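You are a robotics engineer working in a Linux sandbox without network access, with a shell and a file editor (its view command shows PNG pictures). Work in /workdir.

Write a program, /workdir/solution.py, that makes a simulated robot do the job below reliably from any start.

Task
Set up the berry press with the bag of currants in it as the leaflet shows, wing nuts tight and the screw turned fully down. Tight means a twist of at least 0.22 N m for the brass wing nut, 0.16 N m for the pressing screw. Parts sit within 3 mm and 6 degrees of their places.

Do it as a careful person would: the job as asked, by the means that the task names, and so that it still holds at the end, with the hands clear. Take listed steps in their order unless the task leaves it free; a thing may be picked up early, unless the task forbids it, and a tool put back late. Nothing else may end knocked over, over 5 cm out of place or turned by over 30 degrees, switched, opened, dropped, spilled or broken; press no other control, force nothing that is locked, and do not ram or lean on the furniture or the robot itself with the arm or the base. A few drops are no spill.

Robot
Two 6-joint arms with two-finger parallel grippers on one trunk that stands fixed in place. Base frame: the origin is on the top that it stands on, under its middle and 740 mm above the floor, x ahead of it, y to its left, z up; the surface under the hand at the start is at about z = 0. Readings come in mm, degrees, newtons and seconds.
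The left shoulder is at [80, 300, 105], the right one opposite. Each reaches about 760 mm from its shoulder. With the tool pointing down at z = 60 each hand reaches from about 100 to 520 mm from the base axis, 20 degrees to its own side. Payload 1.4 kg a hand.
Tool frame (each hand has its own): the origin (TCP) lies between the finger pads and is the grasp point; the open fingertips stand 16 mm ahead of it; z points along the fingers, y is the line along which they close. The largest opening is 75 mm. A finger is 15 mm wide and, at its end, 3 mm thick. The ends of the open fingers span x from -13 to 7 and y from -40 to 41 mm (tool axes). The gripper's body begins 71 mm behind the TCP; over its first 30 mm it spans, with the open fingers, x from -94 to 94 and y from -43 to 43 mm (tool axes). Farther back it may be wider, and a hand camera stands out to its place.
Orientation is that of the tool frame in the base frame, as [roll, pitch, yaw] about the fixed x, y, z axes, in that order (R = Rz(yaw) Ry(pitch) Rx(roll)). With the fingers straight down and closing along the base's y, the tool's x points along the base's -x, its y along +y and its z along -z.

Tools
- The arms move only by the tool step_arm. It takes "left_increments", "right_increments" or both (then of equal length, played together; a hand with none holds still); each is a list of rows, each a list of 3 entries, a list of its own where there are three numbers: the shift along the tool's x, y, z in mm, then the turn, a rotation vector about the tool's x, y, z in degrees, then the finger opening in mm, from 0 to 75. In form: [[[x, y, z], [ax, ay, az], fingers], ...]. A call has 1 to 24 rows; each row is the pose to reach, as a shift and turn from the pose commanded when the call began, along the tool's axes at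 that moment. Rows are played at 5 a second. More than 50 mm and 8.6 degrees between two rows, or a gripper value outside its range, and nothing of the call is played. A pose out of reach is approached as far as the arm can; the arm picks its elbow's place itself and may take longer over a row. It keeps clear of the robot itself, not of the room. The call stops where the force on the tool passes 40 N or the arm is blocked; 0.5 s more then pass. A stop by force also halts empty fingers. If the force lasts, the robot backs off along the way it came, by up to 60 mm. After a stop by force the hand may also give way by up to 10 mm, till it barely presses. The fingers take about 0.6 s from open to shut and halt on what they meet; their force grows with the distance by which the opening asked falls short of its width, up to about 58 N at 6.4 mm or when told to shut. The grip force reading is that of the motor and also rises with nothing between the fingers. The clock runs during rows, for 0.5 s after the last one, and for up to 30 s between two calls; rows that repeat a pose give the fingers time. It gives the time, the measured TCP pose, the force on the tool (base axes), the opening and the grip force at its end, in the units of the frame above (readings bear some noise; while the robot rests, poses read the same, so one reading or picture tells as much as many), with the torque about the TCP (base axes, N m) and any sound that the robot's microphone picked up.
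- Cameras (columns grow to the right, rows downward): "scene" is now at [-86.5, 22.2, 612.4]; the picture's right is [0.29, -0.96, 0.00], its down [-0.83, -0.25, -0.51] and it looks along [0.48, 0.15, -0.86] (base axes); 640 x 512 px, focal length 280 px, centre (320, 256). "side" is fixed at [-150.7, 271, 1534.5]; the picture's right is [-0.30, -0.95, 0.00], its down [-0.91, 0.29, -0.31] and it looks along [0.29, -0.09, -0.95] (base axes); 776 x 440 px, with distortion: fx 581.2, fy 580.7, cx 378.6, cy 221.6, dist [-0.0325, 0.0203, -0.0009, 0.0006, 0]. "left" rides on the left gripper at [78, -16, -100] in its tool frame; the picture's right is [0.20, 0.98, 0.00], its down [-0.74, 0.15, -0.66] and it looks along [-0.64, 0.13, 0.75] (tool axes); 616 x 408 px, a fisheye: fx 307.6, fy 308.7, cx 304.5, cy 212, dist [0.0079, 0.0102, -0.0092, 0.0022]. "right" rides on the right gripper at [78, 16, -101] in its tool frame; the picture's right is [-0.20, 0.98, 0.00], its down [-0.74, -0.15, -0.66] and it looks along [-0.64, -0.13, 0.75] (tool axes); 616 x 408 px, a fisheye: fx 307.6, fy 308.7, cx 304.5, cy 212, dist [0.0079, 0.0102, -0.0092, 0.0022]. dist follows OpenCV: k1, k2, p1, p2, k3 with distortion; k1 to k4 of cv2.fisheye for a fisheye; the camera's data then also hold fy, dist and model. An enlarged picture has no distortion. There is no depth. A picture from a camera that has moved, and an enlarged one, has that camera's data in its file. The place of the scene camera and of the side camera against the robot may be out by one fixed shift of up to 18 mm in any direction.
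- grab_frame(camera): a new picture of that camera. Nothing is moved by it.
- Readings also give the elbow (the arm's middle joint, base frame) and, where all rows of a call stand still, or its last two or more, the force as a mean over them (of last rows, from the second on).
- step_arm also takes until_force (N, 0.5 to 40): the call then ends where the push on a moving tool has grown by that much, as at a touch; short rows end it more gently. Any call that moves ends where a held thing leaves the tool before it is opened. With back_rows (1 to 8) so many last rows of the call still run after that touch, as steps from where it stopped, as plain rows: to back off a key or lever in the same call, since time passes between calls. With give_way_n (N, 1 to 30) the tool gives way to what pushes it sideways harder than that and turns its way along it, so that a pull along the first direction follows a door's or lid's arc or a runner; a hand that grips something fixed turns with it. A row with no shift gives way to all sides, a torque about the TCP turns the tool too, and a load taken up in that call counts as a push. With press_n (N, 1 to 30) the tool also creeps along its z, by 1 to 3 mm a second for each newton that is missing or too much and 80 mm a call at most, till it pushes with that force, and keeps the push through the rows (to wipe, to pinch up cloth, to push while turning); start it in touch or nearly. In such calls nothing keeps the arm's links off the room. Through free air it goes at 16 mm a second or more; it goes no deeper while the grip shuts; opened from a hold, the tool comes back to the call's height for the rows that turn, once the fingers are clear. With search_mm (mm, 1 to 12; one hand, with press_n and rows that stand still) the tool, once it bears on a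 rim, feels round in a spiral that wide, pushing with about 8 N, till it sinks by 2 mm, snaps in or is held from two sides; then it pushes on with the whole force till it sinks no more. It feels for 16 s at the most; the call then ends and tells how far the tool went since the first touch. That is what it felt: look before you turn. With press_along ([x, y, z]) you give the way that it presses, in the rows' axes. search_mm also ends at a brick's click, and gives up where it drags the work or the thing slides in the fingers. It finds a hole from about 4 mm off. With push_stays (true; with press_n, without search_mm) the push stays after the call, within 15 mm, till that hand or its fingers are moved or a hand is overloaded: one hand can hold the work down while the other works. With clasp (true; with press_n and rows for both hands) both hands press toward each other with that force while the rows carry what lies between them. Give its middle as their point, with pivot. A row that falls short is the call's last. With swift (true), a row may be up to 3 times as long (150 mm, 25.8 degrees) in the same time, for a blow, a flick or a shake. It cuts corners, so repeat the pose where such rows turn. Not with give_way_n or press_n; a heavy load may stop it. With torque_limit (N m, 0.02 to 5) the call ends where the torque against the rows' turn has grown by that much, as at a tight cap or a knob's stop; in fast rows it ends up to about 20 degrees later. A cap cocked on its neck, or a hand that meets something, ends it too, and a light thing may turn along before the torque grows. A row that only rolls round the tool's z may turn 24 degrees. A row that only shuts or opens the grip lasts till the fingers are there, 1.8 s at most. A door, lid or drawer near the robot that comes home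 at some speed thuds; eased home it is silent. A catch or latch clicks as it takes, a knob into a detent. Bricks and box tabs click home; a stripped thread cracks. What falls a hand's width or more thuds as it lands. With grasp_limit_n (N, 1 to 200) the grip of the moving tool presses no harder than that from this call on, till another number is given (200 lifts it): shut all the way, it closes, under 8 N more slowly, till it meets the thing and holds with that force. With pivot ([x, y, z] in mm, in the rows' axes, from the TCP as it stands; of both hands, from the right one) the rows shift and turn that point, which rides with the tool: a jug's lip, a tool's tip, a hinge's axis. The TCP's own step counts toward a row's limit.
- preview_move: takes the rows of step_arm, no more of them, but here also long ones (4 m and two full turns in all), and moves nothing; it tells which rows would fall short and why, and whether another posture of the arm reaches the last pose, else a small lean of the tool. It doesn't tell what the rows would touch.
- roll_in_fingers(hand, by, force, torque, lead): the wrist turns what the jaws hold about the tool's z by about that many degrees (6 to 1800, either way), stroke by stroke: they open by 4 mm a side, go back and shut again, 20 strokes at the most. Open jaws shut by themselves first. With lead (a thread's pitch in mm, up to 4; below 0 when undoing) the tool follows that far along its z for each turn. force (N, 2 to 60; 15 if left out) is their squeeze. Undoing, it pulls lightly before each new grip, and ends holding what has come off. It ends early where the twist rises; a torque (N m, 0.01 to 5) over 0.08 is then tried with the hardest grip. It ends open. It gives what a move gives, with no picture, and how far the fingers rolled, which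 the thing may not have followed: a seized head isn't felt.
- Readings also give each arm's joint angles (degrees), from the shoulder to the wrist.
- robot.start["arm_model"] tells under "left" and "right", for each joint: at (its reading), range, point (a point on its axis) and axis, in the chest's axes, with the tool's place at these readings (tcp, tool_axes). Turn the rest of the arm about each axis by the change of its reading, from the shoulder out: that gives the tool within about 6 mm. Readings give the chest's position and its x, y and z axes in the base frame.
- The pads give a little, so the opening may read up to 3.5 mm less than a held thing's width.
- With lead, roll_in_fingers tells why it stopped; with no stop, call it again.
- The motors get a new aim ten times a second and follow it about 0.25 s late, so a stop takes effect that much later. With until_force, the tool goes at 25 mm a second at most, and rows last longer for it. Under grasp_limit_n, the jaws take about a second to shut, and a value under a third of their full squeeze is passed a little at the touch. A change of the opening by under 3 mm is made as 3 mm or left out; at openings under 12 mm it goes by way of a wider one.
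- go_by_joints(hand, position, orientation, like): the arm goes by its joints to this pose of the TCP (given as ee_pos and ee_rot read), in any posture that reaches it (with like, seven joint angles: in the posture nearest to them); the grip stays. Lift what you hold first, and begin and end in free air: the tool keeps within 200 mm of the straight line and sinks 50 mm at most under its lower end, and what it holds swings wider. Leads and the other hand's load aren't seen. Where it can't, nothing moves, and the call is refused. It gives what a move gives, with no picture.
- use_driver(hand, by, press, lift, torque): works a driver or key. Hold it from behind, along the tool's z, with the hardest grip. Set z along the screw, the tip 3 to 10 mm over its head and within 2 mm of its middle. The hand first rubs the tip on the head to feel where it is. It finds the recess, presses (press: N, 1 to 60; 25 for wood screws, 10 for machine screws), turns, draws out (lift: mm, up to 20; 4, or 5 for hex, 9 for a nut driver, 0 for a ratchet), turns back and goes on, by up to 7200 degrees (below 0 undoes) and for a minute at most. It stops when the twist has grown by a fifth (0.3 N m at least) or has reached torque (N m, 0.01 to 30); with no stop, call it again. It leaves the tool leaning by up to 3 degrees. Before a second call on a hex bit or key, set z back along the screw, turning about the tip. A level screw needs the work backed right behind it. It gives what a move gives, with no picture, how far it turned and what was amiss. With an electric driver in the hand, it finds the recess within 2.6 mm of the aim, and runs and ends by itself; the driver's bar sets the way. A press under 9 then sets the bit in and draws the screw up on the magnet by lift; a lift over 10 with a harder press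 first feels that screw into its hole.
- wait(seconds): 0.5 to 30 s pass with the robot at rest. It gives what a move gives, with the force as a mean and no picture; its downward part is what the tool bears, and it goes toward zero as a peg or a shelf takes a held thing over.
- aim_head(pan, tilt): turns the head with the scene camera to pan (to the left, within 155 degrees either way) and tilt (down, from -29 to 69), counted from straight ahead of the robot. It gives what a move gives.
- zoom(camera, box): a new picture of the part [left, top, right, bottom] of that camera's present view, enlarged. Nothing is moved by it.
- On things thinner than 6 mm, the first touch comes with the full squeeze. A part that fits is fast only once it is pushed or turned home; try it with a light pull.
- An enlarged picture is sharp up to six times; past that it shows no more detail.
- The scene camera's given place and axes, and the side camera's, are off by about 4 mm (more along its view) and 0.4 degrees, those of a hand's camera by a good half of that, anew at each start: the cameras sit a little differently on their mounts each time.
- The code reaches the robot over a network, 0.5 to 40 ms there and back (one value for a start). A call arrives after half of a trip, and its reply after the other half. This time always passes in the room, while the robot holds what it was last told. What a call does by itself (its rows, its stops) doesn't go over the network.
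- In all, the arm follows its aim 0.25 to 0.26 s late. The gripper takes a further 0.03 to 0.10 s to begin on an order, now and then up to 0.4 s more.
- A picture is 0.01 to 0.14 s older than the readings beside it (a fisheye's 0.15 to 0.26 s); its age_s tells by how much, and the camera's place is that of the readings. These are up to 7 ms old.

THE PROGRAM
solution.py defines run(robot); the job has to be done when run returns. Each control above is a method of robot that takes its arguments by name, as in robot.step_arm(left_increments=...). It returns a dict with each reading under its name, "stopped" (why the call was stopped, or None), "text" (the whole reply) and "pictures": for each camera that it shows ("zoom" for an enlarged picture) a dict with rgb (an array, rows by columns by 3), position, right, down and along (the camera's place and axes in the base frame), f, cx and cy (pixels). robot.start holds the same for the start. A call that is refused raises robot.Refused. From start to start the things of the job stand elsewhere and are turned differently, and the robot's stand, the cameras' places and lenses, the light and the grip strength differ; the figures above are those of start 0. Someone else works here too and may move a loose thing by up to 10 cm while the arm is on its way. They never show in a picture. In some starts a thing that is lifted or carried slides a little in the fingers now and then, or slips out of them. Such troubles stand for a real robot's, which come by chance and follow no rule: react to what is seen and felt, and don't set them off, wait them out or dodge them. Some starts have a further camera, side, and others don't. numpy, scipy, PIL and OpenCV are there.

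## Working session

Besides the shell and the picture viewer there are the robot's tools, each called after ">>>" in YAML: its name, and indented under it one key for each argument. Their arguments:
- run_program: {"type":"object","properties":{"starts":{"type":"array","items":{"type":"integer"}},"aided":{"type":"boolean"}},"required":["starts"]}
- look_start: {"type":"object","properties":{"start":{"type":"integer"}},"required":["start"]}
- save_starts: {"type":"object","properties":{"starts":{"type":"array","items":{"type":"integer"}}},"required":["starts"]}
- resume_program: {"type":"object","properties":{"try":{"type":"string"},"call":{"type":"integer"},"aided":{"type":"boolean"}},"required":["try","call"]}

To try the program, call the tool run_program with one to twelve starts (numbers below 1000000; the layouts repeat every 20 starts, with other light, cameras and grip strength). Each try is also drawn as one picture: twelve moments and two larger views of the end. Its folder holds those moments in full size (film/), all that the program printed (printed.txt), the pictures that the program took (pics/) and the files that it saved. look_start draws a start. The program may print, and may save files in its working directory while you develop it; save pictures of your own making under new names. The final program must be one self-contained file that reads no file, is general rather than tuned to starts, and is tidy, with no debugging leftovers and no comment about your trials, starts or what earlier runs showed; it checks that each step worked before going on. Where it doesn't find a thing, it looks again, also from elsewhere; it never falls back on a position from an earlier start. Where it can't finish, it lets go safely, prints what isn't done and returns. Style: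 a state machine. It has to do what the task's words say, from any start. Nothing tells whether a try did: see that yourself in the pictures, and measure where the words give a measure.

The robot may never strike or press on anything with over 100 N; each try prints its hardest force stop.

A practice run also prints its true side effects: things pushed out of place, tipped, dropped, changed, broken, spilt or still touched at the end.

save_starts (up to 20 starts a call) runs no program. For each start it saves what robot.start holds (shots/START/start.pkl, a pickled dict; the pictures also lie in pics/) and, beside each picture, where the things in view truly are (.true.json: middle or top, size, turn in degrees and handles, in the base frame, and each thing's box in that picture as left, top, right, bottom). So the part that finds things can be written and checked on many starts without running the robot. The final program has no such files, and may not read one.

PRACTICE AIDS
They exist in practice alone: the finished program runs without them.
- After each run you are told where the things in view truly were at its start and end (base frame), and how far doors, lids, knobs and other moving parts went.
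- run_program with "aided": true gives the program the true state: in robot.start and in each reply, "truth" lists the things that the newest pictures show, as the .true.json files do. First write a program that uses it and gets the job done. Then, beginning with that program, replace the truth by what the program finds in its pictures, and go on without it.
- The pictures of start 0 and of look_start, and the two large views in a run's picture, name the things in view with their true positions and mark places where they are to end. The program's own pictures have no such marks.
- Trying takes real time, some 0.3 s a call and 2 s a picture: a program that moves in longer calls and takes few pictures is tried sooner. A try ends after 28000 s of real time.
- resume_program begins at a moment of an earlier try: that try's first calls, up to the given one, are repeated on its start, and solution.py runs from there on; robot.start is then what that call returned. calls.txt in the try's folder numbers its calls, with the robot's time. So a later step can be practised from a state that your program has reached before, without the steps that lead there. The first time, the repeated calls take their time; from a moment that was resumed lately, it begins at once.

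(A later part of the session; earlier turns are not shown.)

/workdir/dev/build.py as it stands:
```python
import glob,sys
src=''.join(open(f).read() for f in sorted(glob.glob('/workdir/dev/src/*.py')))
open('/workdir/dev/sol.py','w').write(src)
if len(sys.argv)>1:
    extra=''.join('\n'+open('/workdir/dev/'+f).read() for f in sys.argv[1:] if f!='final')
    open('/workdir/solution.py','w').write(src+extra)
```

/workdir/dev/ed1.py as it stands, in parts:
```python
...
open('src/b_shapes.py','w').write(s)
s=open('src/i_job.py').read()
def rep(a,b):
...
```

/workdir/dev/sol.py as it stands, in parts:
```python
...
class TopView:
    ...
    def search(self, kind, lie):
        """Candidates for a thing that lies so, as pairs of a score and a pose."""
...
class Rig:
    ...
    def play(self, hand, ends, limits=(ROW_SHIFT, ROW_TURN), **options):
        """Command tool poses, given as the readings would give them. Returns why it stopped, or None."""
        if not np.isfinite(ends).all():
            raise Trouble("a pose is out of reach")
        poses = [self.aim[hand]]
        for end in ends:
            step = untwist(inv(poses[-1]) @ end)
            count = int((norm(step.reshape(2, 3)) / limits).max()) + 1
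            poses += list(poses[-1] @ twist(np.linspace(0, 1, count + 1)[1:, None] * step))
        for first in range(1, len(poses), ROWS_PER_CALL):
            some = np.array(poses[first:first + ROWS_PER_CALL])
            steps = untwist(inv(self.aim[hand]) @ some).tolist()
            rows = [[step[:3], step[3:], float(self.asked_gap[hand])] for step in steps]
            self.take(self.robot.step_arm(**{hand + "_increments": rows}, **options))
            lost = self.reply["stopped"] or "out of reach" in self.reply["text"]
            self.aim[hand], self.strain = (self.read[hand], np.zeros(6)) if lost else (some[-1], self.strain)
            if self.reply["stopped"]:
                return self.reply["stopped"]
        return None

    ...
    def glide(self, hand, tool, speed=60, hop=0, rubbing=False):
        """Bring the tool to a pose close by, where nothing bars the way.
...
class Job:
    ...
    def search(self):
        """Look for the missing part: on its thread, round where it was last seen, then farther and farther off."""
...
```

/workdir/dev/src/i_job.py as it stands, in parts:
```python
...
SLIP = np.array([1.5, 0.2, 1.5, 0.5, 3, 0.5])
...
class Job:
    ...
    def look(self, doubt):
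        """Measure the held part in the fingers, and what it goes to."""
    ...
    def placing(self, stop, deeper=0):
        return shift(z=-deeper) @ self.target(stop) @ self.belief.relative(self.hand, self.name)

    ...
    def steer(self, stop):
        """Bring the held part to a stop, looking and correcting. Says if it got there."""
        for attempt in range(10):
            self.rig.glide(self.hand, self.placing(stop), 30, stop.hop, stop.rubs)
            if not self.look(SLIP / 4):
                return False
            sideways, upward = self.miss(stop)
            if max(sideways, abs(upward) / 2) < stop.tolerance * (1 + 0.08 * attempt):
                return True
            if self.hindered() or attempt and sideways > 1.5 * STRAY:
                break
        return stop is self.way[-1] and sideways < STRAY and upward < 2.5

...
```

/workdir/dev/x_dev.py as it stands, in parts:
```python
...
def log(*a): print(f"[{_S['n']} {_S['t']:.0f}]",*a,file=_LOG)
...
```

```bash
cd /workdir/dev; awk '/== fit \| disc/{f=1} /== plan \| yoke/{f=0} f' ../runs/076_start184/log.txt | grep -v "see . press\|see . half\|see . pin" | sed -E 's/ +/ /g; s/\| on [a-z]+( -?[0-9.]+){6}//; s/step_arm //; s/ M -?[0-9.]+ -?[0-9.]+ -?[0-9.]+//; s/inn( -?[0-9.]+){6}//' | cut -c1-135 | head -64
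```

```text
[384 434] == fit | disc disc wall 652
[385 436] > l 5r 6.4 0.7 15.9 | -0.7 0.3 -0.5 g0 @ 351.7 197.1 165.3 F 2.9 -1.6 -3.2 gap 37.4 54.1 
[386 436] see l disc OK q0.55 v0.83   | press -0.8 -0.4 130.7 -0.4 0.6 -31.5
[387 438] > l 5r -1.2 0.7 0.1 | -0.6 -0.4 -0.4 g0 @ 352.3 196.7 165.1 F 5.0 -2.5 -2.6 gap 37.4 53.9 
[388 438] see l disc OK q0.58 v0.82   | press 0.4 0.0 130.4 0.1 0.2 -31.0
[389 440] > l 3r 2.3 -1.0 9.4 | -0.0 -0.2 -0.2 g0 until_force=14 @ 353.5 195.1 155.9 F 3.4 -0.5 -2.6 gap 37.4 54.0 
[390 440] see l disc OK q0.57 v0.82   | press 1.9 -0.7 120.5 0.2 0.2 -30.9
[391 442] > l 4r 5.3 -2.4 12.1 | -0.2 -0.1 -0.9 g0 until_force=14 @ 353.2 196.1 143.6 F 1.0 -1.1 -3.2 gap 37.4 54.2 
[392 442] see l disc OK q0.50 v0.46   | press 1.4 -0.6 108.8 0.2 0.0 -31.0
[393 443] > l 2r 2.1 0.4 5.3 | -0.2 0.2 -1.0 g0 @ 353.7 196.6 136.9 F 4.1 -1.6 -2.0 gap 37.4 54.1 
[394 443] see l disc OK q0.44 v0.45   | press 2.1 -0.5 103.5 0.1 -0.1 -30.2
[395 445] > l 2r 1.8 -0.5 1.1 | 0.1 0.1 -0.2 g0 @ 352.9 196.2 135.8 F 2.5 -0.8 -3.9 gap 37.4 54.0 
[396 445] see l disc OK q0.42 v0.43   | press 1.3 -0.4 100.6 0.0 0.1 -30.6
[397 446] > l 2r 0.3 -0.4 -1.7 | -0.2 -0.1 -0.6 g0 @ 351.4 196.1 137.0 F 3.7 -1.0 -3.0 gap 37.4 53.7 
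[398 446] see l disc NO q0.38 v0.44   | press 0.2 -0.0 101.5 0.1 -0.1 -29.7
[399 450] > l 14r -17.3 2.2 -42.2 | 1.7 -0.0 3.7 g0 @ 351.4 195.5 181.9 F -3.1 1.5 -8.7 gap 37.4 54.0 
[399 450] !! Trouble the disc does not go into its place
[399 450] == recover | disc disc wall 677
[400 450] see l disc OK q0.60 v0.83   | press -0.2 -1.4 147.2 -0.5 -0.4 -32.7
[401 452] > l 4r -4.8 1.1 -14.2 | 0.0 0.0 0.0 g0 @ 352.0 194.7 197.9 F -3.7 2.3 -8.4 gap 37.4 53.4 
[401 452] == carry | disc disc wall 680
[402 454] > l 4r 5.8 0.3 15.4 | -0.9 0.6 -1.9 g0 @ 352.3 196.8 181.8 F -3.1 0.7 -6.5 gap 37.4 53.7 
[403 454] see l disc OK q0.58 v0.83   | press 0.1 0.2 146.8 -0.3 -0.0 -31.5
[403 454] == fit | disc disc wall 683
[404 456] > l 5r 4.1 -1.3 15.2 | -0.1 0.1 -0.3 g0 @ 352.4 197.3 165.6 F 2.9 -1.1 -2.5 gap 37.4 54.3 
[405 456] see l disc OK q0.55 v0.82   | press 0.2 -0.1 131.2 -0.2 0.7 -31.2
[406 458] > l 4r -0.3 0.1 0.4 | -0.5 -0.6 -0.4 g0 @ 353.7 195.9 166.4 F 3.0 -0.6 -2.3 gap 37.4 54.0 
[407 458] see l disc OK q0.58 v0.82   | press 2.3 -0.3 131.5 0.2 0.2 -30.0
[408 459] > l 4r 0.9 -0.7 0.2 | 0.3 -0.2 0.6 g0 @ 352.6 196.1 165.5 F 3.0 0.0 -3.2 gap 37.4 54.1 
[409 459] see l disc OK q0.59 v0.82   | press 1.1 -0.6 130.7 -0.0 0.0 -30.5
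[410 461] > l 3r 3.2 -0.5 9.4 | 0.0 -0.0 0.2 g0 until_force=14 @ 353.3 195.5 155.6 F 1.8 -0.5 -2.9 gap 37.4 54.3 
[411 461] see l disc OK q0.59 v0.82   | press 1.9 -0.8 120.3 -0.0 0.1 -30.6
[412 463] > l 4r 5.4 -2.1 12.3 | -0.2 -0.0 -0.7 g0 until_force=14 @ 351.7 195.0 141.1 F 2.9 -0.6 -2.1 gap 37.4 54.3 
[413 463] see l disc OK q0.43 v0.44   | press 0.3 -0.7 105.7 0.3 -0.0 -30.5
[414 464] > l 2r 1.4 -0.6 4.8 | 0.1 0.0 -0.3 g0 @ 351.5 196.5 136.4 F 2.3 -1.0 -3.0 gap 37.4 53.5 
[415 464] see l disc NO q0.40 v0.41   | press -0.2 -0.3 101.1 0.2 0.0 -30.5
[416 468] > l 14r -15.0 4.6 -42.3 | 0.6 0.1 1.2 g0 @ 352.5 195.7 180.6 F -3.8 -0.1 -7.6 gap 37.4 54.1 
[416 468] !! Trouble the disc does not go into its place
[416 468] == recover | disc disc wall 706
[417 468] see l disc OK q0.60 v0.82   | press 0.9 -1.9 145.7 -0.3 -0.3 -30.7
[418 470] > l 4r -4.8 1.2 -14.2 | 0.0 0.0 0.0 g0 @ 352.0 196.0 195.7 F 4.6 -2.1 -3.2 gap 37.4 54.2 
[418 470] == carry | disc disc wall 709
[419 471] > l 4r 4.6 0.0 13.4 | -0.5 0.4 -0.3 g0 @ 352.3 197.0 183.4 F -0.1 1.4 -5.3 gap 37.4 53.9 
[420 471] see l disc OK q0.62 v0.81   | press 1.0 1.0 148.3 0.1 -0.2 -31.2
[420 471] == fit | disc disc wall 712
[421 473] > l 5r 4.5 -2.9 16.0 | 0.1 0.1 -0.3 g0 @ 352.2 197.4 165.4 F 4.0 -1.4 -2.4 gap 37.4 54.0 
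[422 473] see l disc OK q0.59 v0.81   | press 0.3 0.3 130.7 0.0 0.5 -31.0
[423 475] > l 5r -0.6 -0.2 0.0 | -0.2 -0.4 -0.4 g0 @ 353.1 195.3 166.4 F 3.0 -1.1 -2.9 gap 37.4 54.1 
[424 475] see l disc OK q0.58 v0.82   | press 1.6 -0.7 131.4 -0.0 0.1 -30.6
[425 477] > l 4r 3.8 -1.4 9.6 | -0.0 -0.1 -0.0 g0 until_force=14 @ 351.7 194.9 155.2 F 2.8 -1.0 -3.4 gap 37.4 54.2 
[426 477] see l disc OK q0.60 v0.71   | press 0.1 -1.5 120.4 -0.6 -0.4 -29.9
[427 479] > l 4r 5.4 -0.9 13.1 | -0.4 0.8 0.3 g0 until_force=14 @ 351.3 195.5 141.7 F 0.3 0.1 -5.5 gap 37.4 54.1 
[428 479] see l disc OK q0.45 v0.43   | press -0.6 -0.3 106.5 0.0 0.5 -26.0
[429 480] > l 2r 1.2 -0.2 4.4 | 1.1 -0.8 3.7 g0 @ 351.8 195.4 136.3 F 2.0 -0.4 -2.9 gap 37.4 53.8 
[430 480] see l disc NO q0.42 v0.43   | press -0.4 -0.8 101.0 -0.1 0.2 -29.3
[431 484] > l 14r -14.3 5.4 -44.2 | -0.7 -0.1 -2.7 g0 @ 352.0 196.8 182.5 F -0.5 -0.3 -6.7 gap 37.4 53.9 
[431 484] !! Trouble the disc does not go into its place
[431 484] == recover | disc disc wall 731
[432 484] see l disc OK q0.59 v0.82   | press 0.5 -0.8 147.1 -0.1 -0.5 -27.3
[433 486] > l 4r -4.9 1.3 -14.1 | 0.0 0.0 0.0 g0 @ 351.8 195.8 198.6 F -3.2 1.8 -7.2 gap 37.4 54.0 
[433 486] == set_aside | disc disc wall 734
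[433 486] == carry | disc disc wall 734
[434 489] > l 13r 120.2 -203.9 84.9 | 11.7 -2.7 30.4 g0 @ 178.1 86.8 59.7 F 2.4 -2.9 -3.2 gap 37.4 54.5 
[435 489] see l disc OK q0.56 v0.82   | at 175.5 102.8 23.6
```

```bash
cd /workdir/dev; python3 - <<'E'
def sub(p,old,new):
    s=open(p).read(); assert s.count(old)==1,(p,old,s.count(old)); open(p,'w').write(s.replace(old,new))
j='src/i_job.py'
sub(j,'''        """Bring the held part to a stop, looking and correcting. Says if it got there."""
        for attempt in range(10):
            self.rig.glide(self.hand, self.placing(stop), 30, stop.hop, stop.rubs)
            if not self.look(SLIP / 4):
''','''        """Bring the held part to a stop, looking and correcting. Says if it got there.

        Its seat can hide it, so after a trouble the last bit of the way may go by the arm's readings alone.
        """
        blind = stop is self.way[-1] and self.troubles[self.title] % 2
        for attempt in range(10):
            self.rig.glide(self.hand, self.placing(stop), 30, stop.hop, stop.rubs)
            if not self.look(SLIP / 4) and not blind:
''')
E
cat > sq <<'E'
#!/bin/bash
# sq RUN from-pattern to-pattern [n]
awk "/$2/{f=1} /$3/{if(f)exit} f" ../runs/$1/log.txt | grep -v "${EX:-see . press\|see . half\|see . pin}" | sed -E 's/ +/ /g; s/\| on [a-z]+( -?[0-9.]+){6}//; s/step_arm //; s/ M -?[0-9.]+ -?[0-9.]+ -?[0-9.]+//; s/inn( -?[0-9.]+){6}//; s/ wall [0-9]+//' | cut -c1-135 | head -${4:-50}
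E
chmod +x sq; ./sq 076_start179 "== fit . yoke" "== recover" 40
```

```text
[347 404] == fit | yoke yoke
[348 406] > r 5r 3.3 -2.5 15.9 | 0.5 -0.5 0.3 g0 @ 348.9 -61.0 196.8 F 3.0 2.7 2.4 gap 31.3 59.8 
[349 406] see r yoke NO q0.46 v0.67   | press 0.8 -2.4 180.0 -0.3 0.2 -0.2
[350 408] > r 6r -3.8 3.8 -16.0 | -0.6 0.5 -0.5 g0 @ 344.3 -64.3 209.2 F -0.1 0.0 -6.1 gap 31.3 60.4 
[350 408] !! Trouble the yoke does not go into its place
```

```bash
cd /workdir/dev; sed -n 220,238p src/b_shapes.py | cut -c1-150; cat > t90.py <<'E'
import glob,re,numpy as np,collections
Q=collections.defaultdict(list); NO=[]
for f in sorted(glob.glob('/workdir/runs/06[6-9]*/log.txt')+glob.glob('/workdir/runs/07*/log.txt')):
    L=open(f).read().split('\n')
    for i,l in enumerate(L):
        m=re.search(r'^\[(\d+).*see [lr] (\w+)(?: \d)? (OK|NO) (?:q([\d.]+) v([\d.]+) inn (.*?) )?\| on (left|right)',l)
        if m:
            Q[m[2]].append(float(m[4] or 0))
            if m[3]=='NO': NO.append((f.split('/')[3],m[1],m[2],m[4],m[5],m[6]))
for k,v in Q.items(): print(k,len(v),np.percentile(v,[0.5,2,10,50]).round(2))
for n in NO: print(*n)
E
python3 t90.py
```

```text
KINDS = {
    "press": Kind(Shape(press_solids()), "green", 360, likenesses=(180,)),
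    "grid": Kind(Shape(grid_solids()), None, 180, likenesses=(30, 60, 90, 120, 150), most_tilt=90),
    "half": Kind(Shape(half_solids()), "dark", 360, (HERE, turn(Y, 90), turn(Y, -90), turn(X, 180)),
                 likenesses=tuple(STAVE * k for k in (-3, -2, -1, 1, 2, 3))),
    "pin": Kind(Shape(pin_solids()), "steel", 0, (turn(X, 86.4),), head=PIN_SHAFT),
    "bag": Kind(Shape(bag_solids()), "purple", 0, (HERE, turn(X, 90)), squeeze=20, clarity=0.8),
    "disc": Kind(Shape(disc_solids()), "green", 0),
    "yoke": Kind(Shape(yoke_solids()), "green", 180),
    "nut": Kind(Shape(nut_solids()), "brass", 180,
                (HERE, turn(X, 38), *turn(X, 90) @ turn(Z, [0, -20, 20]), *turn(X, [130, 180]))),
    "screw": Kind(Shape(screw_solids()), "steel", 180, (turn(X, 85.6),), clarity=0.85),
    "holder": Kind(Shape(holder_solids()), None, 360, likenesses=(180,)),
    "foot": Kind(Shape(foot_solids()), "steel", 180),
    "leaflet": Kind(Shape(leaflet_solids()), "pale", 360),
    "basin": Kind(Shape([lathe([(0, 0), (58, 0), (80, 20), (95, 50), (105, 86), (0, 86)], sides=40)]), "pale", 0),
}
MAST = Shape([tube(0, 50, 0, 15), hull([(x - z * 0.29, y, z) for x in (-28, 28) for y in (-28, 28) for z in (0, 480)])])
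grid 207 [0.54 0.55 0.6  0.7 ]
half 1142 [0.38 0.57 0.61 0.67]
pin 1710 [0.5  0.53 0.59 0.69]
bag 330 [0.47 0.5  0.53 0.66]
disc 319 [0.41 0.44 0.47 0.59]
yoke 361 [0.46 0.55 0.59 0.65]
nut 403 [0.52 0.53 0.59 0.66]
screw 246 [0.5  0.55 0.6  0.8 ]
068_start156 163 half 0.35 0.69 3.9 -7.1 11.0 1.1 1.5 -1.7
068_start156 165 half 0.40 0.78 3.0 0.6 -2.2 -0.6 -0.0 0.5
068_start156 167 half 0.37 0.77 1.4 -6.2 -7.9 -8.8 0.2 0.6
068_start156 168 half 0.36 0.78 0.9 -0.3 -1.6 -0.1 1.3 0.1
068_start156 182 half 0.36 0.74 -2.5 -0.1 -4.9 -7.2 0.8 4.1
068_start156 184 half 0.39 0.73 7.5 -6.9 -3.7 -1.2 -1.0 -3.6
068_start156 186 half 0.37 0.76 5.3 -3.6 -1.5 0.4 0.4 -3.4
068_start156 187 half 0.36 0.75 6.8 -7.1 -2.1 0.4 0.5 -4.2
068_start159 290 disc 0.46 0.49 -2.5 -0.4 6.0 -1.9 -13.7 6.9
075_start176 400 yoke 0.44 0.63 1.4 -0.0 -2.6 -2.0 0.7 5.1
076_start179 349 yoke 0.46 0.67 3.4 4.0 -2.5 -0.1 -0.3 3.6
076_start184 398 disc 0.38 0.44 0.0 0.0 0.1 -0.2 0.0 0.1
076_start184 415 disc 0.40 0.41 0.0 -0.2 0.2 0.1 0.0 4.5
076_start184 430 disc 0.42 0.43 -0.2 0.1 0.2 -0.3 0.1 1.0
```

```bash
cd /workdir/dev; ./cf; python3 build.py x_dev.py
```

```text
(no output)
```

>>> run_program:
  starts: [189,190,191,192,193,194]

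```text
start 189: the program ran to its end; ended at 1154 s after 799 calls; force stops 0; side effects: none; picture: runs/077_start189/film.png
truly, at the start (base frame, mm): wooden drain grid middle [504.0, 431.0, 8.0], turned 3.0 degrees; stave basket half middle [117.0, 155.0, 45.0], turned 127.0 degrees; stave basket half middle [344.0, 494.0, 45.0], turned -95.0 degrees; brass-headed pin middle [201.0, -332.0, 47.0], turned -80.0 degrees; brass-headed pin middle [211.0, -387.0, 47.0], turned -80.0 degrees; tied bag of currants middle [387.0, 303.0, 37.0], turned 179.0 degrees; green pressing disc middle [176.0, -42.0, 14.0], turned 81.0 degrees; green yoke middle [406.0, -307.0, 9.0], turned -94.0 degrees; brass wing nut middle [541.0, -163.0, 11.0], turned -135.0 degrees; brass wing nut middle [500.0, 141.0, 11.0], turned -26.0 degrees; pressing screw middle [238.0, -194.0, 10.0], turned -114.0 degrees; pin holder middle [244.0, -352.0, 20.0], turned -80.0 degrees; berry press leaflet middle [712.0, 80.0, 133.0], turned -90.0 degrees; must basin middle [690.0, 530.0, 43.0], turned -90.0 degrees
truly, at the end (base frame, mm): wooden drain grid middle [351.0, 51.0, 38.0], turned -90.0 degrees; stave basket half middle [351.0, 24.0, 81.0], turned 89.0 degrees; stave basket half middle [352.0, 76.0, 81.0], turned -90.0 degrees; brass-headed pin middle [423.0, 49.0, 94.0], turned -75.0 degrees; brass-headed pin middle [280.0, 51.0, 94.0], turned 13.0 degrees; tied bag of currants middle [349.0, 51.0, 83.0], turned 131.0 degrees; green pressing disc middle [351.0, 50.0, 112.0], turned 126.0 degrees; green yoke middle [349.0, 50.0, 153.0], turned -90.0 degrees; brass wing nut middle [350.0, -50.0, 169.0], turned -145.0 degrees; brass wing nut middle [350.0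, 150.0, 169.0], turned -34.0 degrees; pressing screw middle [349.0, 50.0, 170.0], turned 116.0 degrees
The press is set up.
done 11 {} {'right half': 2, 'yoke': 1} sim 1154 wall 1343 calls 799 rss 486

start 190: the program ran to its end; ended at 1165 s after 845 calls; force stops 0; side effects: none; picture: runs/077_start190/film.png
truly, at the start (base frame, mm): wooden drain grid middle [342.0, 195.0, 8.0], turned 96.0 degrees; stave basket half middle [165.0, 72.0, 45.0], turned -33.0 degrees; stave basket half middle [260.0, 353.0, 45.0], turned 38.0 degrees; brass-headed pin middle [244.0, -353.0, 47.0], turned -107.0 degrees; brass-headed pin middle [228.0, -407.0, 47.0], turned -107.0 degrees; tied bag of currants middle [522.0, 116.0, 37.0], turned 1.0 degrees; green pressing disc middle [158.0, -104.0, 14.0], turned 32.0 degrees; green yoke middle [487.0, -424.0, 9.0], turned 73.0 degrees; brass wing nut middle [323.0, -516.0, 11.0], turned -129.0 degrees; brass wing nut middle [259.0, -274.0, 11.0], turned -137.0 degrees; pressing screw middle [300.0, -399.0, 49.0], turned -107.0 degrees; pin holder middle [273.0, -391.0, 20.0], turned -107.0 degrees; must basin middle [690.0, 430.0, 43.0], turned -90.0 degrees; berry press leaflet middle [691.0, -11.0, 133.0], turned -88.0 degrees
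truly, at the end (base frame, mm): wooden drain grid middle [350.0, -50.0, 38.0], turned 89.0 degrees; stave basket half middle [351.0, -24.0, 81.0], turned -90.0 degrees; stave basket half middle [351.0, -77.0, 81.0], turned 91.0 degrees; brass-headed pin middle [279.0, -51.0, 94.0], turned -12.0 degrees; brass-headed pin middle [423.0, -49.0, 94.0], turned -28.0 degrees; tied bag of currants middle [350.0, -49.0, 83.0], turned -35.0 degrees; green pressing disc middle [351.0, -49.0, 112.0], turned 33.0 degrees; green yoke middle [350.0, -50.0, 153.0], turned 90.0 degrees; brass wing nut middle [350.0, -150.0, 169.0], turned -160.0 degrees; brass wing nut middle [350.0, 50.0, 169.0], turned -142.0 degrees; pressing screw middle [350.0, -50.0, 170.0], turned 44.0 degrees
The press is set up.
done 11 {} {'right half': 1, 'bag': 1, 'yoke': 1} sim 1165 wall 1326 calls 845 rss 488

start 191: the program ran to its end; ended at 1288 s after 879 calls; force stops 0; side effects: none; picture: runs/077_start191/film.png
truly, at the start (base frame, mm): wooden drain grid middle [507.0, 290.0, 8.0], turned -93.0 degrees; stave basket half middle [140.0, 121.0, 45.0], turned -76.0 degrees; stave basket half middle [263.0, 377.0, 45.0], turned 37.0 degrees; brass-headed pin middle [245.0, -342.0, 47.0], turned -97.0 degrees; brass-headed pin middle [239.0, -398.0, 47.0], turned -97.0 degrees; tied bag of currants middle [441.0, 137.0, 37.0], turned -139.0 degrees; green pressing disc middle [297.0, -232.0, 14.0], turned -120.0 degrees; green yoke middle [459.0, -333.0, 9.0], turned -97.0 degrees; brass wing nut middle [139.0, -426.0, 11.0], turned -7.0 degrees; brass wing nut middle [289.0, -468.0, 11.0], turned -131.0 degrees; pressing screw middle [115.0, -90.0, 10.0],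 turned -92.0 degrees; pin holder middle [280.0, -375.0, 20.0], turned -97.0 degrees; must basin middle [640.0, 480.0, 43.0], turned -90.0 degrees; berry press leaflet middle [637.0, -40.0, 133.0], turned -86.0 degrees
truly, at the end (base frame, mm): wooden drain grid middle [300.0, 0.0, 38.0], turned -90.0 degrees; stave basket half middle [300.0, -26.0, 81.0], turned 90.0 degrees; stave basket half middle [300.0, 27.0, 81.0], turned -90.0 degrees; brass-headed pin middle [372.0, 1.0, 94.0], turned -44.0 degrees; brass-headed pin middle [228.0, 0.0, 94.0], turned -14.0 degrees; tied bag of currants middle [300.0, 0.0, 83.0], turned -173.0 degrees; green pressing disc middle [302.0, 1.0, 112.0], turned -93.0 degrees; green yoke middle [300.0, 1.0, 153.0], turned -90.0 degrees; brass wing nut middle [300.0, -100.0, 169.0], turned 3.0 degrees; brass wing nut middle [300.0, 100.0, 169.0], turned -126.0 degrees; pressing screw middle [300.0, 1.0, 170.0], turned 100.0 degrees
The press is set up.
done 11 {} {'right half': 1, 'front pin': 1} sim 1288 wall 1500 calls 879 rss 499

start 192: the program ran to its end; ended at 1195 s after 872 calls; force stops 0; side effects: none; picture: runs/077_start192/film.png
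truly, at the start (base frame, mm): wooden drain grid middle [452.0, 409.0, 8.0], turned 139.0 degrees; stave basket half middle [118.0, 131.0, 45.0], turned 147.0 degrees; stave basket half middle [226.0, 373.0, 45.0], turned -108.0 degrees; brass-headed pin middle [220.0, -332.0, 47.0], turned -89.0 degrees; brass-headed pin middle [221.0, -388.0, 47.0], turned -89.0 degrees; tied bag of currants middle [510.0, 253.0, 37.0], turned -54.0 degrees; green pressing disc middle [158.0, -132.0, 14.0], turned 51.0 degrees; green yoke middle [464.0, -265.0, 9.0], turned -77.0 degrees; brass wing nut middle [498.0, 128.0, 11.0], turned -34.0 degrees; brass wing nut middle [470.0, -82.0, 11.0], turned -47.0 degrees; pressing screw middle [446.0, -389.0, 10.0], turned -34.0 degrees; pin holder middle [259.0, -359.0, 20.0], turned -89.0 degrees; berry press leaflet middle [717.0, 83.0, 133.0], turned -90.0 degrees; must basin middle [690.0, 530.0, 43.0], turned -90.0 degrees
truly, at the end (base frame, mm): wooden drain grid middle [349.0, 51.0, 38.0], turned 90.0 degrees; stave basket half middle [351.0, 24.0, 81.0], turned 90.0 degrees; stave basket half middle [349.0, 76.0, 81.0], turned -89.0 degrees; brass-headed pin middle [422.0, 51.0, 94.0], turned 0.0 degrees; brass-headed pin middle [278.0, 50.0, 94.0], turned 0.0 degrees; tied bag of currants middle [350.0, 50.0, 83.0], turned -100.0 degrees; green pressing disc middle [351.0, 49.0, 112.0], turned 92.0 degrees; green yoke middle [350.0, 49.0, 153.0], turned -90.0 degrees; brass wing nut middle [350.0, 150.0, 169.0], turned -35.0 degrees; brass wing nut middle [350.0, -50.0, 169.0], turned -130.0 degrees; pressing screw middle [350.0, 49.0, 170.0], turned -165.0 degrees
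back pin: the pin does not go into its place
The press is set up.
done 11 {'back pin': 1} {'left half': 2, 'right half': 2, 'front pin': 1, 'yoke': 1} sim 1195 wall 1409 calls 872 rss 486

start 193: the program ran to its end; ended at 1164 s after 812 calls; force stops 0; side effects: none; picture: runs/077_start193/film.png
truly, at the start (base frame, mm): wooden drain grid middle [295.0, 347.0, 8.0], turned 167.0 degrees; stave basket half middle [314.0, 146.0, 45.0], turned -1.0 degrees; stave basket half middle [153.0, 85.0, 45.0], turned -5.0 degrees; brass-headed pin middle [158.0, -398.0, 47.0], turned -56.0 degrees; brass-headed pin middle [190.0, -445.0, 47.0], turned -56.0 degrees; tied bag of currants middle [439.0, 149.0, 37.0], turned -64.0 degrees; green pressing disc middle [485.0, -26.0, 14.0], turned -152.0 degrees; green yoke middle [534.0, -357.0, 9.0], turned -76.0 degrees; brass wing nut middle [253.0, -187.0, 11.0], turned -157.0 degrees; brass wing nut middle [448.0, -268.0, 11.0], turned 117.0 degrees; pressing screw middle [401.0, -528.0, 10.0], turned -158.0 degrees; pin holder middle [205.0, -400.0, 20.0], turned -56.0 degrees; must basin middle [690.0, 430.0, 43.0], turned -90.0 degrees; berry press leaflet middle [701.0, -14.0, 133.0], turned -93.0 degrees
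truly, at the end (base frame, mm): wooden drain grid middle [351.0, -50.0, 38.0], turned 90.0 degrees; stave basket half middle [351.0, -75.0, 81.0], turned 90.0 degrees; stave basket half middle [350.0, -23.0, 81.0], turned -90.0 degrees; brass-headed pin middle [423.0, -49.0, 94.0], turned 55.0 degrees; brass-headed pin middle [278.0, -50.0, 94.0], turned 61.0 degrees; tied bag of currants middle [350.0, -51.0, 83.0], turned -95.0 degrees; green pressing disc middle [350.0, -49.0, 112.0], turned -166.0 degrees; green yoke middle [350.0, -50.0, 153.0], turned 90.0 degrees; brass wing nut middle [350.0, -150.0, 169.0], turned -132.0 degrees; brass wing nut middle [350.0, 50.0, 169.0], turned -141.0 degrees; pressing screw middle [350.0, -50.0, 170.0], turned 74.0 degrees
screw: the screw is not to be seen on its thread
The press is set up.
done 11 {'screw': 1} {'front pin': 1, 'yoke': 1} sim 1164 wall 1328 calls 812 rss 512

start 194: the program ran to its end; ended at 1127 s after 766 calls; force stops 0; side effects: none; picture: runs/077_start194/film.png
truly, at the start (base frame, mm): wooden drain grid middle [481.0, 469.0, 8.0], turned -56.0 degrees; stave basket half middle [235.0, 239.0, 45.0], turned 117.0 degrees; stave basket half middle [238.0, 413.0, 45.0], turned -130.0 degrees; brass-headed pin middle [274.0, -309.0, 47.0], turned -89.0 degrees; brass-headed pin middle [274.0, -365.0, 47.0], turned -89.0 degrees; tied bag of currants middle [480.0, 263.0, 37.0], turned 31.0 degrees; green pressing disc middle [184.0, 77.0, 14.0], turned -171.0 degrees; green yoke middle [453.0, -334.0, 9.0], turned -108.0 degrees; brass wing nut middle [141.0, -144.0, 11.0], turned -168.0 degrees; brass wing nut middle [523.0, -53.0, 11.0], turned -64.0 degrees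; pressing screw middle [150.0, -70.0, 10.0], turned 176.0 degrees; pin holder middle [312.0, -336.0, 20.0], turned -89.0 degrees; must basin middle [690.0, 530.0, 43.0], turned -90.0 degrees; berry press leaflet middle [692.0, -16.0, 133.0], turned -90.0 degrees
truly, at the end (base frame, mm): wooden drain grid middle [349.0, 50.0, 38.0], turned -90.0 degrees; stave basket half middle [350.0, 24.0, 81.0], turned 90.0 degrees; stave basket half middle [350.0, 76.0, 81.0], turned -90.0 degrees; brass-headed pin middle [422.0, 50.0, 94.0], turned -29.0 degrees; brass-headed pin middle [278.0, 50.0, 94.0], turned -30.0 degrees; tied bag of currants middle [349.0, 50.0, 83.0], turned -13.0 degrees; green pressing disc middle [349.0, 50.0, 112.0], turned -155.0 degrees; green yoke middle [350.0, 51.0, 153.0], turned -90.0 degrees; brass wing nut middle [350.0, 150.0, 169.0], turned -50.0 degrees; brass wing nut middle [350.0, -50.0, 169.0], turned -54.0 degrees; pressing screw middle [350.0, 51.0, 170.0], turned 118.0 degrees
The press is set up.
done 11 {} {'left half': 2, 'right half': 1} sim 1127 wall 1301 calls 766 rss 484
```

```bash
cd /workdir/dev; grep -n -B7 -A16 "!! Trouble" ../runs/077_start193/log.txt | grep -v "see . press\|see . half\|see . pin" | sed -E 's/ +/ /g; s/\| on [a-z]+( -?[0-9.]+){6}//; s/step_arm //; s/ M -?[0-9.]+ -?[0-9.]+ -?[0-9.]+//' | cut -c1-150
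```

```text
1256-[752 1089] == stir | screw screw wall 1242
1257-[753 1090] > r 3r -21.7 24.4 19.1 | -0.9 0.5 -0.0 g0 @ 311.4 -13.4 228.4 F -1.9 -3.8 -3.4 gap 0.0 0.1 
1258-[754 1092] > r 3r -30.5 -18.8 20.1 | 0.5 -0.3 -0.1 g0 @ 349.5 -5.3 227.8 F -5.5 -5.2 -2.4 gap 0.0 0.5 
1259-[755 1093] > r 3r -4.9 -42.6 1.2 | 0.6 -0.3 -0.3 g0 @ 378.4 -29.4 227.1 F 0.8 4.8 3.3 gap 0.0 0.0 
1261-[756 1093] see r screw NO q0.21 v0.79 inn -1.3 1.0 2.4 0.1 -0.3 -10.2  | press 0.8 0.9 136.4 0.7 -0.6 6.9
1262-[756 1093] see r screw NO q0.24 v0.87 inn 0.1 1.2 0.9 0.6 -0.8 -27.3  | press -0.3 -0.4 136.4 0.0 0.0 126.9
1263:[756 1093] !! Trouble the screw is not to be seen on its thread
1264-[756 1093] == recover | screw screw wall 1248
1265-[757 1095] > r 2r 1.5 5.1 0.1 | -1.1 -0.1 1.2 g0 @ 377.8 -28.1 226.8 F 3.7 2.6 4.1 gap 0.0 0.0 
1266-[758 1096] > r 1r 0.0 0.0 -0.0 | 0.0 0.0 0.0 g20 @ 376.6 -27.3 227.0 F 1.5 2.7 3.1 gap 20.0 0.0 
1267-[759 1097] > r 4r -8.8 1.3 -12.1 | 0.0 0.0 0.0 g20 @ 378.2 -27.7 242.3 F -3.8 -2.0 -3.5 gap 20.0 0.1 
1268-[760 1102] > r 24r 522.0 -419.7 -388.3 | 76.8 -9.4 93.2 g20 @ 126.4 -760.2 214.9 F 0.8 1.8 0.3 gap 20.0 0.0 
1269-[761 1105] > r 9r 100.0 -336.1 -60.5 | 28.6 -0.4 32.2 g20 @ -219.4 -690.0 188.6 F 0.1 -0.9 2.8 gap 20.0 0.1 
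1270-[762 1105] see s screw OK q0.75 v0.88 inn 2.4 0.6 -2.9 1.3 0.2 -15.4  | press 1.3 2.5 135.2 1.9 -0.1 -8.6
1271-[762 1105] == plan | screw screw wall 1260
1272-[762 1105] == prepare_screw | screw screw wall 1260
1273-[763 1106] > r 1r 0.0 0.0 -0.0 | 0.0 0.0 0.0 g0 grasp_limit_n=10 @ -219.0 -691.1 188.8 F 1.8 2.7 -0.3 gap 0.0 10.5 
1274-[764 1112] > r 24r 552.9 209.4 -551.3 | -89.8 5.7 -111.7 g0 @ 402.9 -176.7 247.9 F 2.9 1.0 2.9 gap 0.0 10.6 
1275-[765 1113] > r 4r 37.8 125.8 -28.5 | -12.8 1.7 -17.0 g0 @ 319.7 -72.8 255.4 F 1.4 0.5 -0.4 gap 0.0 11.3 
1277-[766 1113] see r screw OK q0.69 v0.52 inn 0.4 -0.1 0.8 0.3 -0.2 30.3  | press -0.4 -0.4 135.9 0.3 0.2 171.7
1278-[767 1115] > r 5r 20.1 -0.3 20.8 | -0.2 0.2 -0.1 g0 @ 312.7 -74.6 225.7 F 2.5 1.9 3.0 gap 0.0 10.6 
```

>>> run_program:
  starts: [195,196,197,198,199,200]

```text
start 195: the program ran to its end; ended at 1184 s after 839 calls; force stops 0; side effects: none; picture: runs/078_start195/film.png
truly, at the start (base frame, mm): wooden drain grid middle [453.0, 297.0, 8.0], turned -113.0 degrees; stave basket half middle [134.0, -136.0, 45.0], turned 101.0 degrees; stave basket half middle [262.0, 251.0, 45.0], turned -27.0 degrees; brass-headed pin middle [153.0, -523.0, 47.0], turned -63.0 degrees; brass-headed pin middle [179.0, -573.0, 47.0], turned -63.0 degrees; tied bag of currants middle [448.0, 89.0, 37.0], turned -101.0 degrees; green pressing disc middle [276.0, -376.0, 14.0], turned 101.0 degrees; green yoke middle [460.0, -286.0, 9.0], turned 81.0 degrees; brass wing nut middle [545.0, -388.0, 11.0], turned -114.0 degrees; brass wing nut middle [502.0, -68.0, 11.0], turned 50.0 degrees; pressing screw middle [490.0, -479.0, 10.0], turned 9.0 degrees; must basin middle [690.0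, 330.0, 43.0], turned -90.0 degrees; berry press leaflet middle [699.0, -176.0, 133.0], turned -88.0 degrees; pin holder middle [200.0, -531.0, 20.0], turned -63.0 degrees
truly, at the end (base frame, mm): wooden drain grid middle [351.0, -150.0, 38.0], turned 90.0 degrees; stave basket half middle [351.0, -176.0, 81.0], turned 90.0 degrees; stave basket half middle [351.0, -124.0, 81.0], turned -90.0 degrees; brass-headed pin middle [423.0, -150.0, 94.0], turned 15.0 degrees; brass-headed pin middle [279.0, -150.0, 94.0], turned 28.0 degrees; tied bag of currants middle [350.0, -151.0, 83.0], turned -112.0 degrees; green pressing disc middle [349.0, -150.0, 112.0], turned 174.0 degrees; green yoke middle [350.0, -150.0, 153.0], turned 90.0 degrees; brass wing nut middle [350.0, -50.0, 169.0], turned -138.0 degrees; brass wing nut middle [350.0, -250.0, 169.0], turned -26.0 degrees; pressing screw middle [350.0, -150.0, 170.0], turned 177.0 degrees; pin holder middle [200.0, -531.0, 20.0], turned -63.0 degrees
screw: the screw does not go into its place
The press is set up.
done 11 {'screw': 1} {'right half': 1, 'yoke': 1} sim 1184 wall 1429 calls 839 rss 529

start 196: the program ran to its end; ended at 1154 s after 811 calls; force stops 0; side effects: none; picture: runs/078_start196/film.png
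truly, at the start (base frame, mm): wooden drain grid middle [496.0, 114.0, 8.0], turned -16.0 degrees; stave basket half middle [170.0, 106.0, 45.0], turned -127.0 degrees; stave basket half middle [319.0, 269.0, 45.0], turned -61.0 degrees; brass-headed pin middle [270.0, -369.0, 47.0], turned -108.0 degrees; brass-headed pin middle [252.0, -422.0, 47.0], turned -108.0 degrees; tied bag of currants middle [514.0, -37.0, 37.0], turned 104.0 degrees; green pressing disc middle [185.0, -113.0, 14.0], turned 16.0 degrees; green yoke middle [495.0, -471.0, 9.0], turned -24.0 degrees; brass wing nut middle [520.0, -267.0, 11.0], turned 73.0 degrees; brass wing nut middle [165.0, -361.0, 11.0], turned -90.0 degrees; pressing screw middle [270.0, -255.0, 10.0], turned 174.0 degrees; pin holder middle [297.0, -408.0, 20.0], turned -108.0 degrees; must basin middle [690.0, 430.0, 43.0], turned -90.0 degrees; berry press leaflet middle [704.0, -39.0, 133.0], turned -92.0 degrees
truly, at the end (base frame, mm): wooden drain grid middle [350.0, -50.0, 38.0], turned -90.0 degrees; stave basket half middle [351.0, -76.0, 81.0], turned 91.0 degrees; stave basket half middle [351.0, -23.0, 81.0], turned -89.0 degrees; brass-headed pin middle [423.0, -48.0, 94.0], turned -61.0 degrees; brass-headed pin middle [279.0, -50.0, 94.0], turned -50.0 degrees; tied bag of currants middle [349.0, -49.0, 83.0], turned 104.0 degrees; green pressing disc middle [350.0, -50.0, 112.0], turned 48.0 degrees; green yoke middle [350.0, -50.0, 153.0], turned 90.0 degrees; brass wing nut middle [350.0, 50.0, 169.0], turned 38.0 degrees; brass wing nut middle [350.0, -150.0, 169.0], turned 20.0 degrees; pressing screw middle [350.0, -50.0, 170.0], turned 75.0 degrees
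The press is set up.
done 11 {} {'right half': 1} sim 1154 wall 1350 calls 811 rss 519

start 197: the program ran to its end; ended at 1261 s after 884 calls; force stops 0; side effects: none; picture: runs/078_start197/film.png
truly, at the start (base frame, mm): wooden drain grid middle [453.0, 608.0, 8.0], turned -165.0 degrees; stave basket half middle [257.0, 413.0, 45.0], turned -101.0 degrees; stave basket half middle [177.0, 573.0, 45.0], turned 31.0 degrees; brass-headed pin middle [281.0, -122.0, 47.0], turned -88.0 degrees; brass-headed pin middle [283.0, -178.0, 47.0], turned -88.0 degrees; tied bag of currants middle [513.0, 381.0, 37.0], turned -86.0 degrees; green pressing disc middle [144.0, 83.0, 14.0], turned 2.0 degrees; green yoke middle [478.0, 45.0, 9.0], turned -121.0 degrees; brass wing nut middle [324.0, -18.0, 11.0], turned 102.0 degrees; brass wing nut middle [335.0, -314.0, 11.0], turned -104.0 degrees; pressing screw middle [418.0, -190.0, 10.0], turned 106.0 degrees; pin holder middle [320.0, -149.0, 20.0], turned -88.0 degrees
truly, at the end (base frame, mm): wooden drain grid middle [351.0, 200.0, 38.0], turned 90.0 degrees; stave basket half middle [351.0, 175.0, 81.0], turned 90.0 degrees; stave basket half middle [351.0, 228.0, 81.0], turned -90.0 degrees; brass-headed pin middle [279.0, 201.0, 94.0], turned -43.0 degrees; brass-headed pin middle [423.0, 201.0, 94.0], turned -24.0 degrees; tied bag of currants middle [350.0, 200.0, 83.0], turned -98.0 degrees; green pressing disc middle [350.0, 201.0, 112.0], turned 2.0 degrees; green yoke middle [350.0, 200.0, 153.0], turned -90.0 degrees; brass wing nut middle [350.0, 300.0, 169.0], turned 175.0 degrees; brass wing nut middle [350.0, 100.0, 169.0], turned -146.0 degrees; pressing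 screw middle [350.0, 200.0, 170.0], turned 126.0 degrees
front pin: the pin has slipped out of the fingers
bag: the left arm was stopped: stopped in row 1 (left hand): the held thing left the tool; the commanded pose is now the measured one
The press is set up.
done 11 {'front pin': 1, 'bag': 1} {'right half': 1, 'left half': 1, 'back pin': 1} sim 1261 wall 1460 calls 884 rss 483

start 198: the program ran to its end; ended at 1173 s after 875 calls; force stops 0; side effects: none; picture: runs/078_start198/film.png
truly, at the start (base frame, mm): wooden drain grid middle [437.0, 581.0, 8.0], turned -64.0 degrees; stave basket half middle [261.0, 304.0, 45.0], turned 157.0 degrees; stave basket half middle [244.0, 563.0, 45.0], turned -158.0 degrees; brass-headed pin middle [270.0, -199.0, 47.0], turned -74.0 degrees; brass-headed pin middle [286.0, -253.0, 47.0], turned -74.0 degrees; tied bag of currants middle [453.0, 422.0, 37.0], turned -72.0 degrees; green pressing disc middle [134.0, 120.0, 14.0], turned 145.0 degrees; green yoke middle [526.0, -183.0, 9.0], turned 17.0 degrees; brass wing nut middle [89.0, -49.0, 11.0], turned -72.0 degrees; brass wing nut middle [474.0, 275.0, 11.0], turned -149.0 degrees; pressing screw middle [498.0, -47.0, 10.0], turned 104.0 degrees; pin holder middle [315.0, -216.0, 20.0], turned -74.0 degrees; berry press leaflet middle [706.0, 221.0, 133.0], turned -87.0 degrees
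truly, at the end (base frame, mm): wooden drain grid middle [350.0, 151.0, 38.0], turned -91.0 degrees; stave basket half middle [350.0, 124.0, 81.0], turned 90.0 degrees; stave basket half middle [351.0, 176.0, 81.0], turned -90.0 degrees; brass-headed pin middle [279.0, 151.0, 94.0], turned -30.0 degrees; brass-headed pin middle [423.0, 150.0, 94.0], turned -15.0 degrees; tied bag of currants middle [349.0, 151.0, 83.0], turned -113.0 degrees; green pressing disc middle [350.0, 151.0, 112.0], turned 159.0 degrees; green yoke middle [350.0, 149.0, 153.0], turned 90.0 degrees; brass wing nut middle [350.0, 50.0, 169.0], turned 156.0 degrees; brass wing nut middle [350.0, 250.0, 169.0], turned -112.0 degrees; pressing screw middle [350.0, 149.0, 170.0], turned 16.0 degrees
The press is set up.
done 11 {} {'left half': 1, 'right half': 1, 'front pin': 2, 'yoke': 1} sim 1173 wall 1446 calls 875 rss 479

start 199: the program ran to its end; ended at 1052 s after 737 calls; force stops 0; side effects: none; picture: runs/078_start199/film.png
truly, at the start (base frame, mm): wooden drain grid middle [351.0, 345.0, 8.0], turned 18.0 degrees; stave basket half middle [325.0, 136.0, 45.0], turned 58.0 degrees; stave basket half middle [148.0, 74.0, 45.0], turned 178.0 degrees; brass-headed pin middle [309.0, -334.0, 47.0], turned -103.0 degrees; brass-headed pin middle [296.0, -389.0, 47.0], turned -103.0 degrees; tied bag of currants middle [501.0, 163.0, 37.0], turned -133.0 degrees; green pressing disc middle [151.0, -83.0, 14.0], turned 81.0 degrees; green yoke middle [441.0, -364.0, 9.0], turned -87.0 degrees; brass wing nut middle [555.0, -18.0, 11.0], turned 43.0 degrees; brass wing nut middle [223.0, -253.0, 11.0], turned -149.0 degrees; pressing screw middle [511.0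, -159.0, 10.0], turned -36.0 degrees; pin holder middle [340.0, -370.0, 20.0], turned -103.0 degrees; must basin middle [690.0, 430.0, 43.0], turned -90.0 degrees; berry press leaflet middle [704.0, -66.0, 133.0], turned -90.0 degrees
truly, at the end (base frame, mm): wooden drain grid middle [351.0, -50.0, 38.0], turned -90.0 degrees; stave basket half middle [352.0, -76.0, 81.0], turned 91.0 degrees; stave basket half middle [350.0, -24.0, 81.0], turned -89.0 degrees; brass-headed pin middle [424.0, -49.0, 94.0], turned -90.0 degrees; brass-headed pin middle [279.0, -51.0, 94.0], turned -45.0 degrees; tied bag of currants middle [351.0, -51.0, 83.0], turned -161.0 degrees; green pressing disc middle [352.0, -51.0, 112.0], turned 110.0 degrees; green yoke middle [350.0, -50.0, 153.0], turned -90.0 degrees; brass wing nut middle [350.0, 50.0, 169.0], turned 54.0 degrees; brass wing nut middle [350.0, -150.0, 169.0], turned -69.0 degrees; pressing screw middle [350.0, -50.0, 170.0], turned 78.0 degrees
disc: the disc does not go into its place
The press is set up.
done 11 {'disc': 1} {'yoke': 1} sim 1052 wall 1234 calls 737 rss 488

start 200: the program ran to its end; ended at 1325 s after 863 calls; force stops 0; side effects: none; picture: runs/078_start200/film.png
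truly, at the start (base frame, mm): wooden drain grid middle [413.0, 452.0, 8.0], turned -98.0 degrees; stave basket half middle [258.0, 351.0, 45.0], turned 93.0 degrees; stave basket half middle [253.0, 495.0, 45.0], turned 85.0 degrees; brass-headed pin middle [248.0, -223.0, 47.0], turned -80.0 degrees; brass-headed pin middle [258.0, -279.0, 47.0], turned -80.0 degrees; tied bag of currants middle [484.0, 250.0, 37.0], turned 4.0 degrees; green pressing disc middle [298.0, -83.0, 14.0], turned 94.0 degrees; green yoke middle [535.0, -211.0, 9.0], turned -88.0 degrees; brass wing nut middle [68.0, -123.0, 11.0], turned 105.0 degrees; brass wing nut middle [414.0, -279.0, 11.0], turned 6.0 degrees; pressing screw middle [510.0, -7.0, 10.0], turned -31.0 degrees; pin holder middle [291.0, -245.0, 20.0], turned -80.0 degrees; berry press leaflet middle [703.0, 104.0, 133.0], turned -90.0 degrees
truly, at the end (base frame, mm): wooden drain grid middle [350.0, 151.0, 38.0], turned 89.0 degrees; stave basket half middle [350.0, 124.0, 81.0], turned 90.0 degrees; stave basket half middle [350.0, 177.0, 81.0], turned -90.0 degrees; brass-headed pin middle [278.0, 150.0, 94.0], turned -43.0 degrees; brass-headed pin middle [421.0, 151.0, 94.0], turned -28.0 degrees; tied bag of currants middle [350.0, 151.0, 83.0], turned 6.0 degrees; green pressing disc middle [349.0, 150.0, 112.0], turned 123.0 degrees; green yoke middle [350.0, 150.0, 153.0], turned -89.0 degrees; brass wing nut middle [350.0, 50.0, 169.0], turned -145.0 degrees; brass wing nut middle [350.0, 250.0, 169.0], turned 161.0 degrees; pressing screw middle [350.0, 150.0, 170.0], turned 101.0 degrees
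right nut: the nut does not go into its place
The press is set up.
done 11 {'right nut': 1} {'left half': 1, 'yoke': 1} sim 1325 wall 1503 calls 863 rss 486
```

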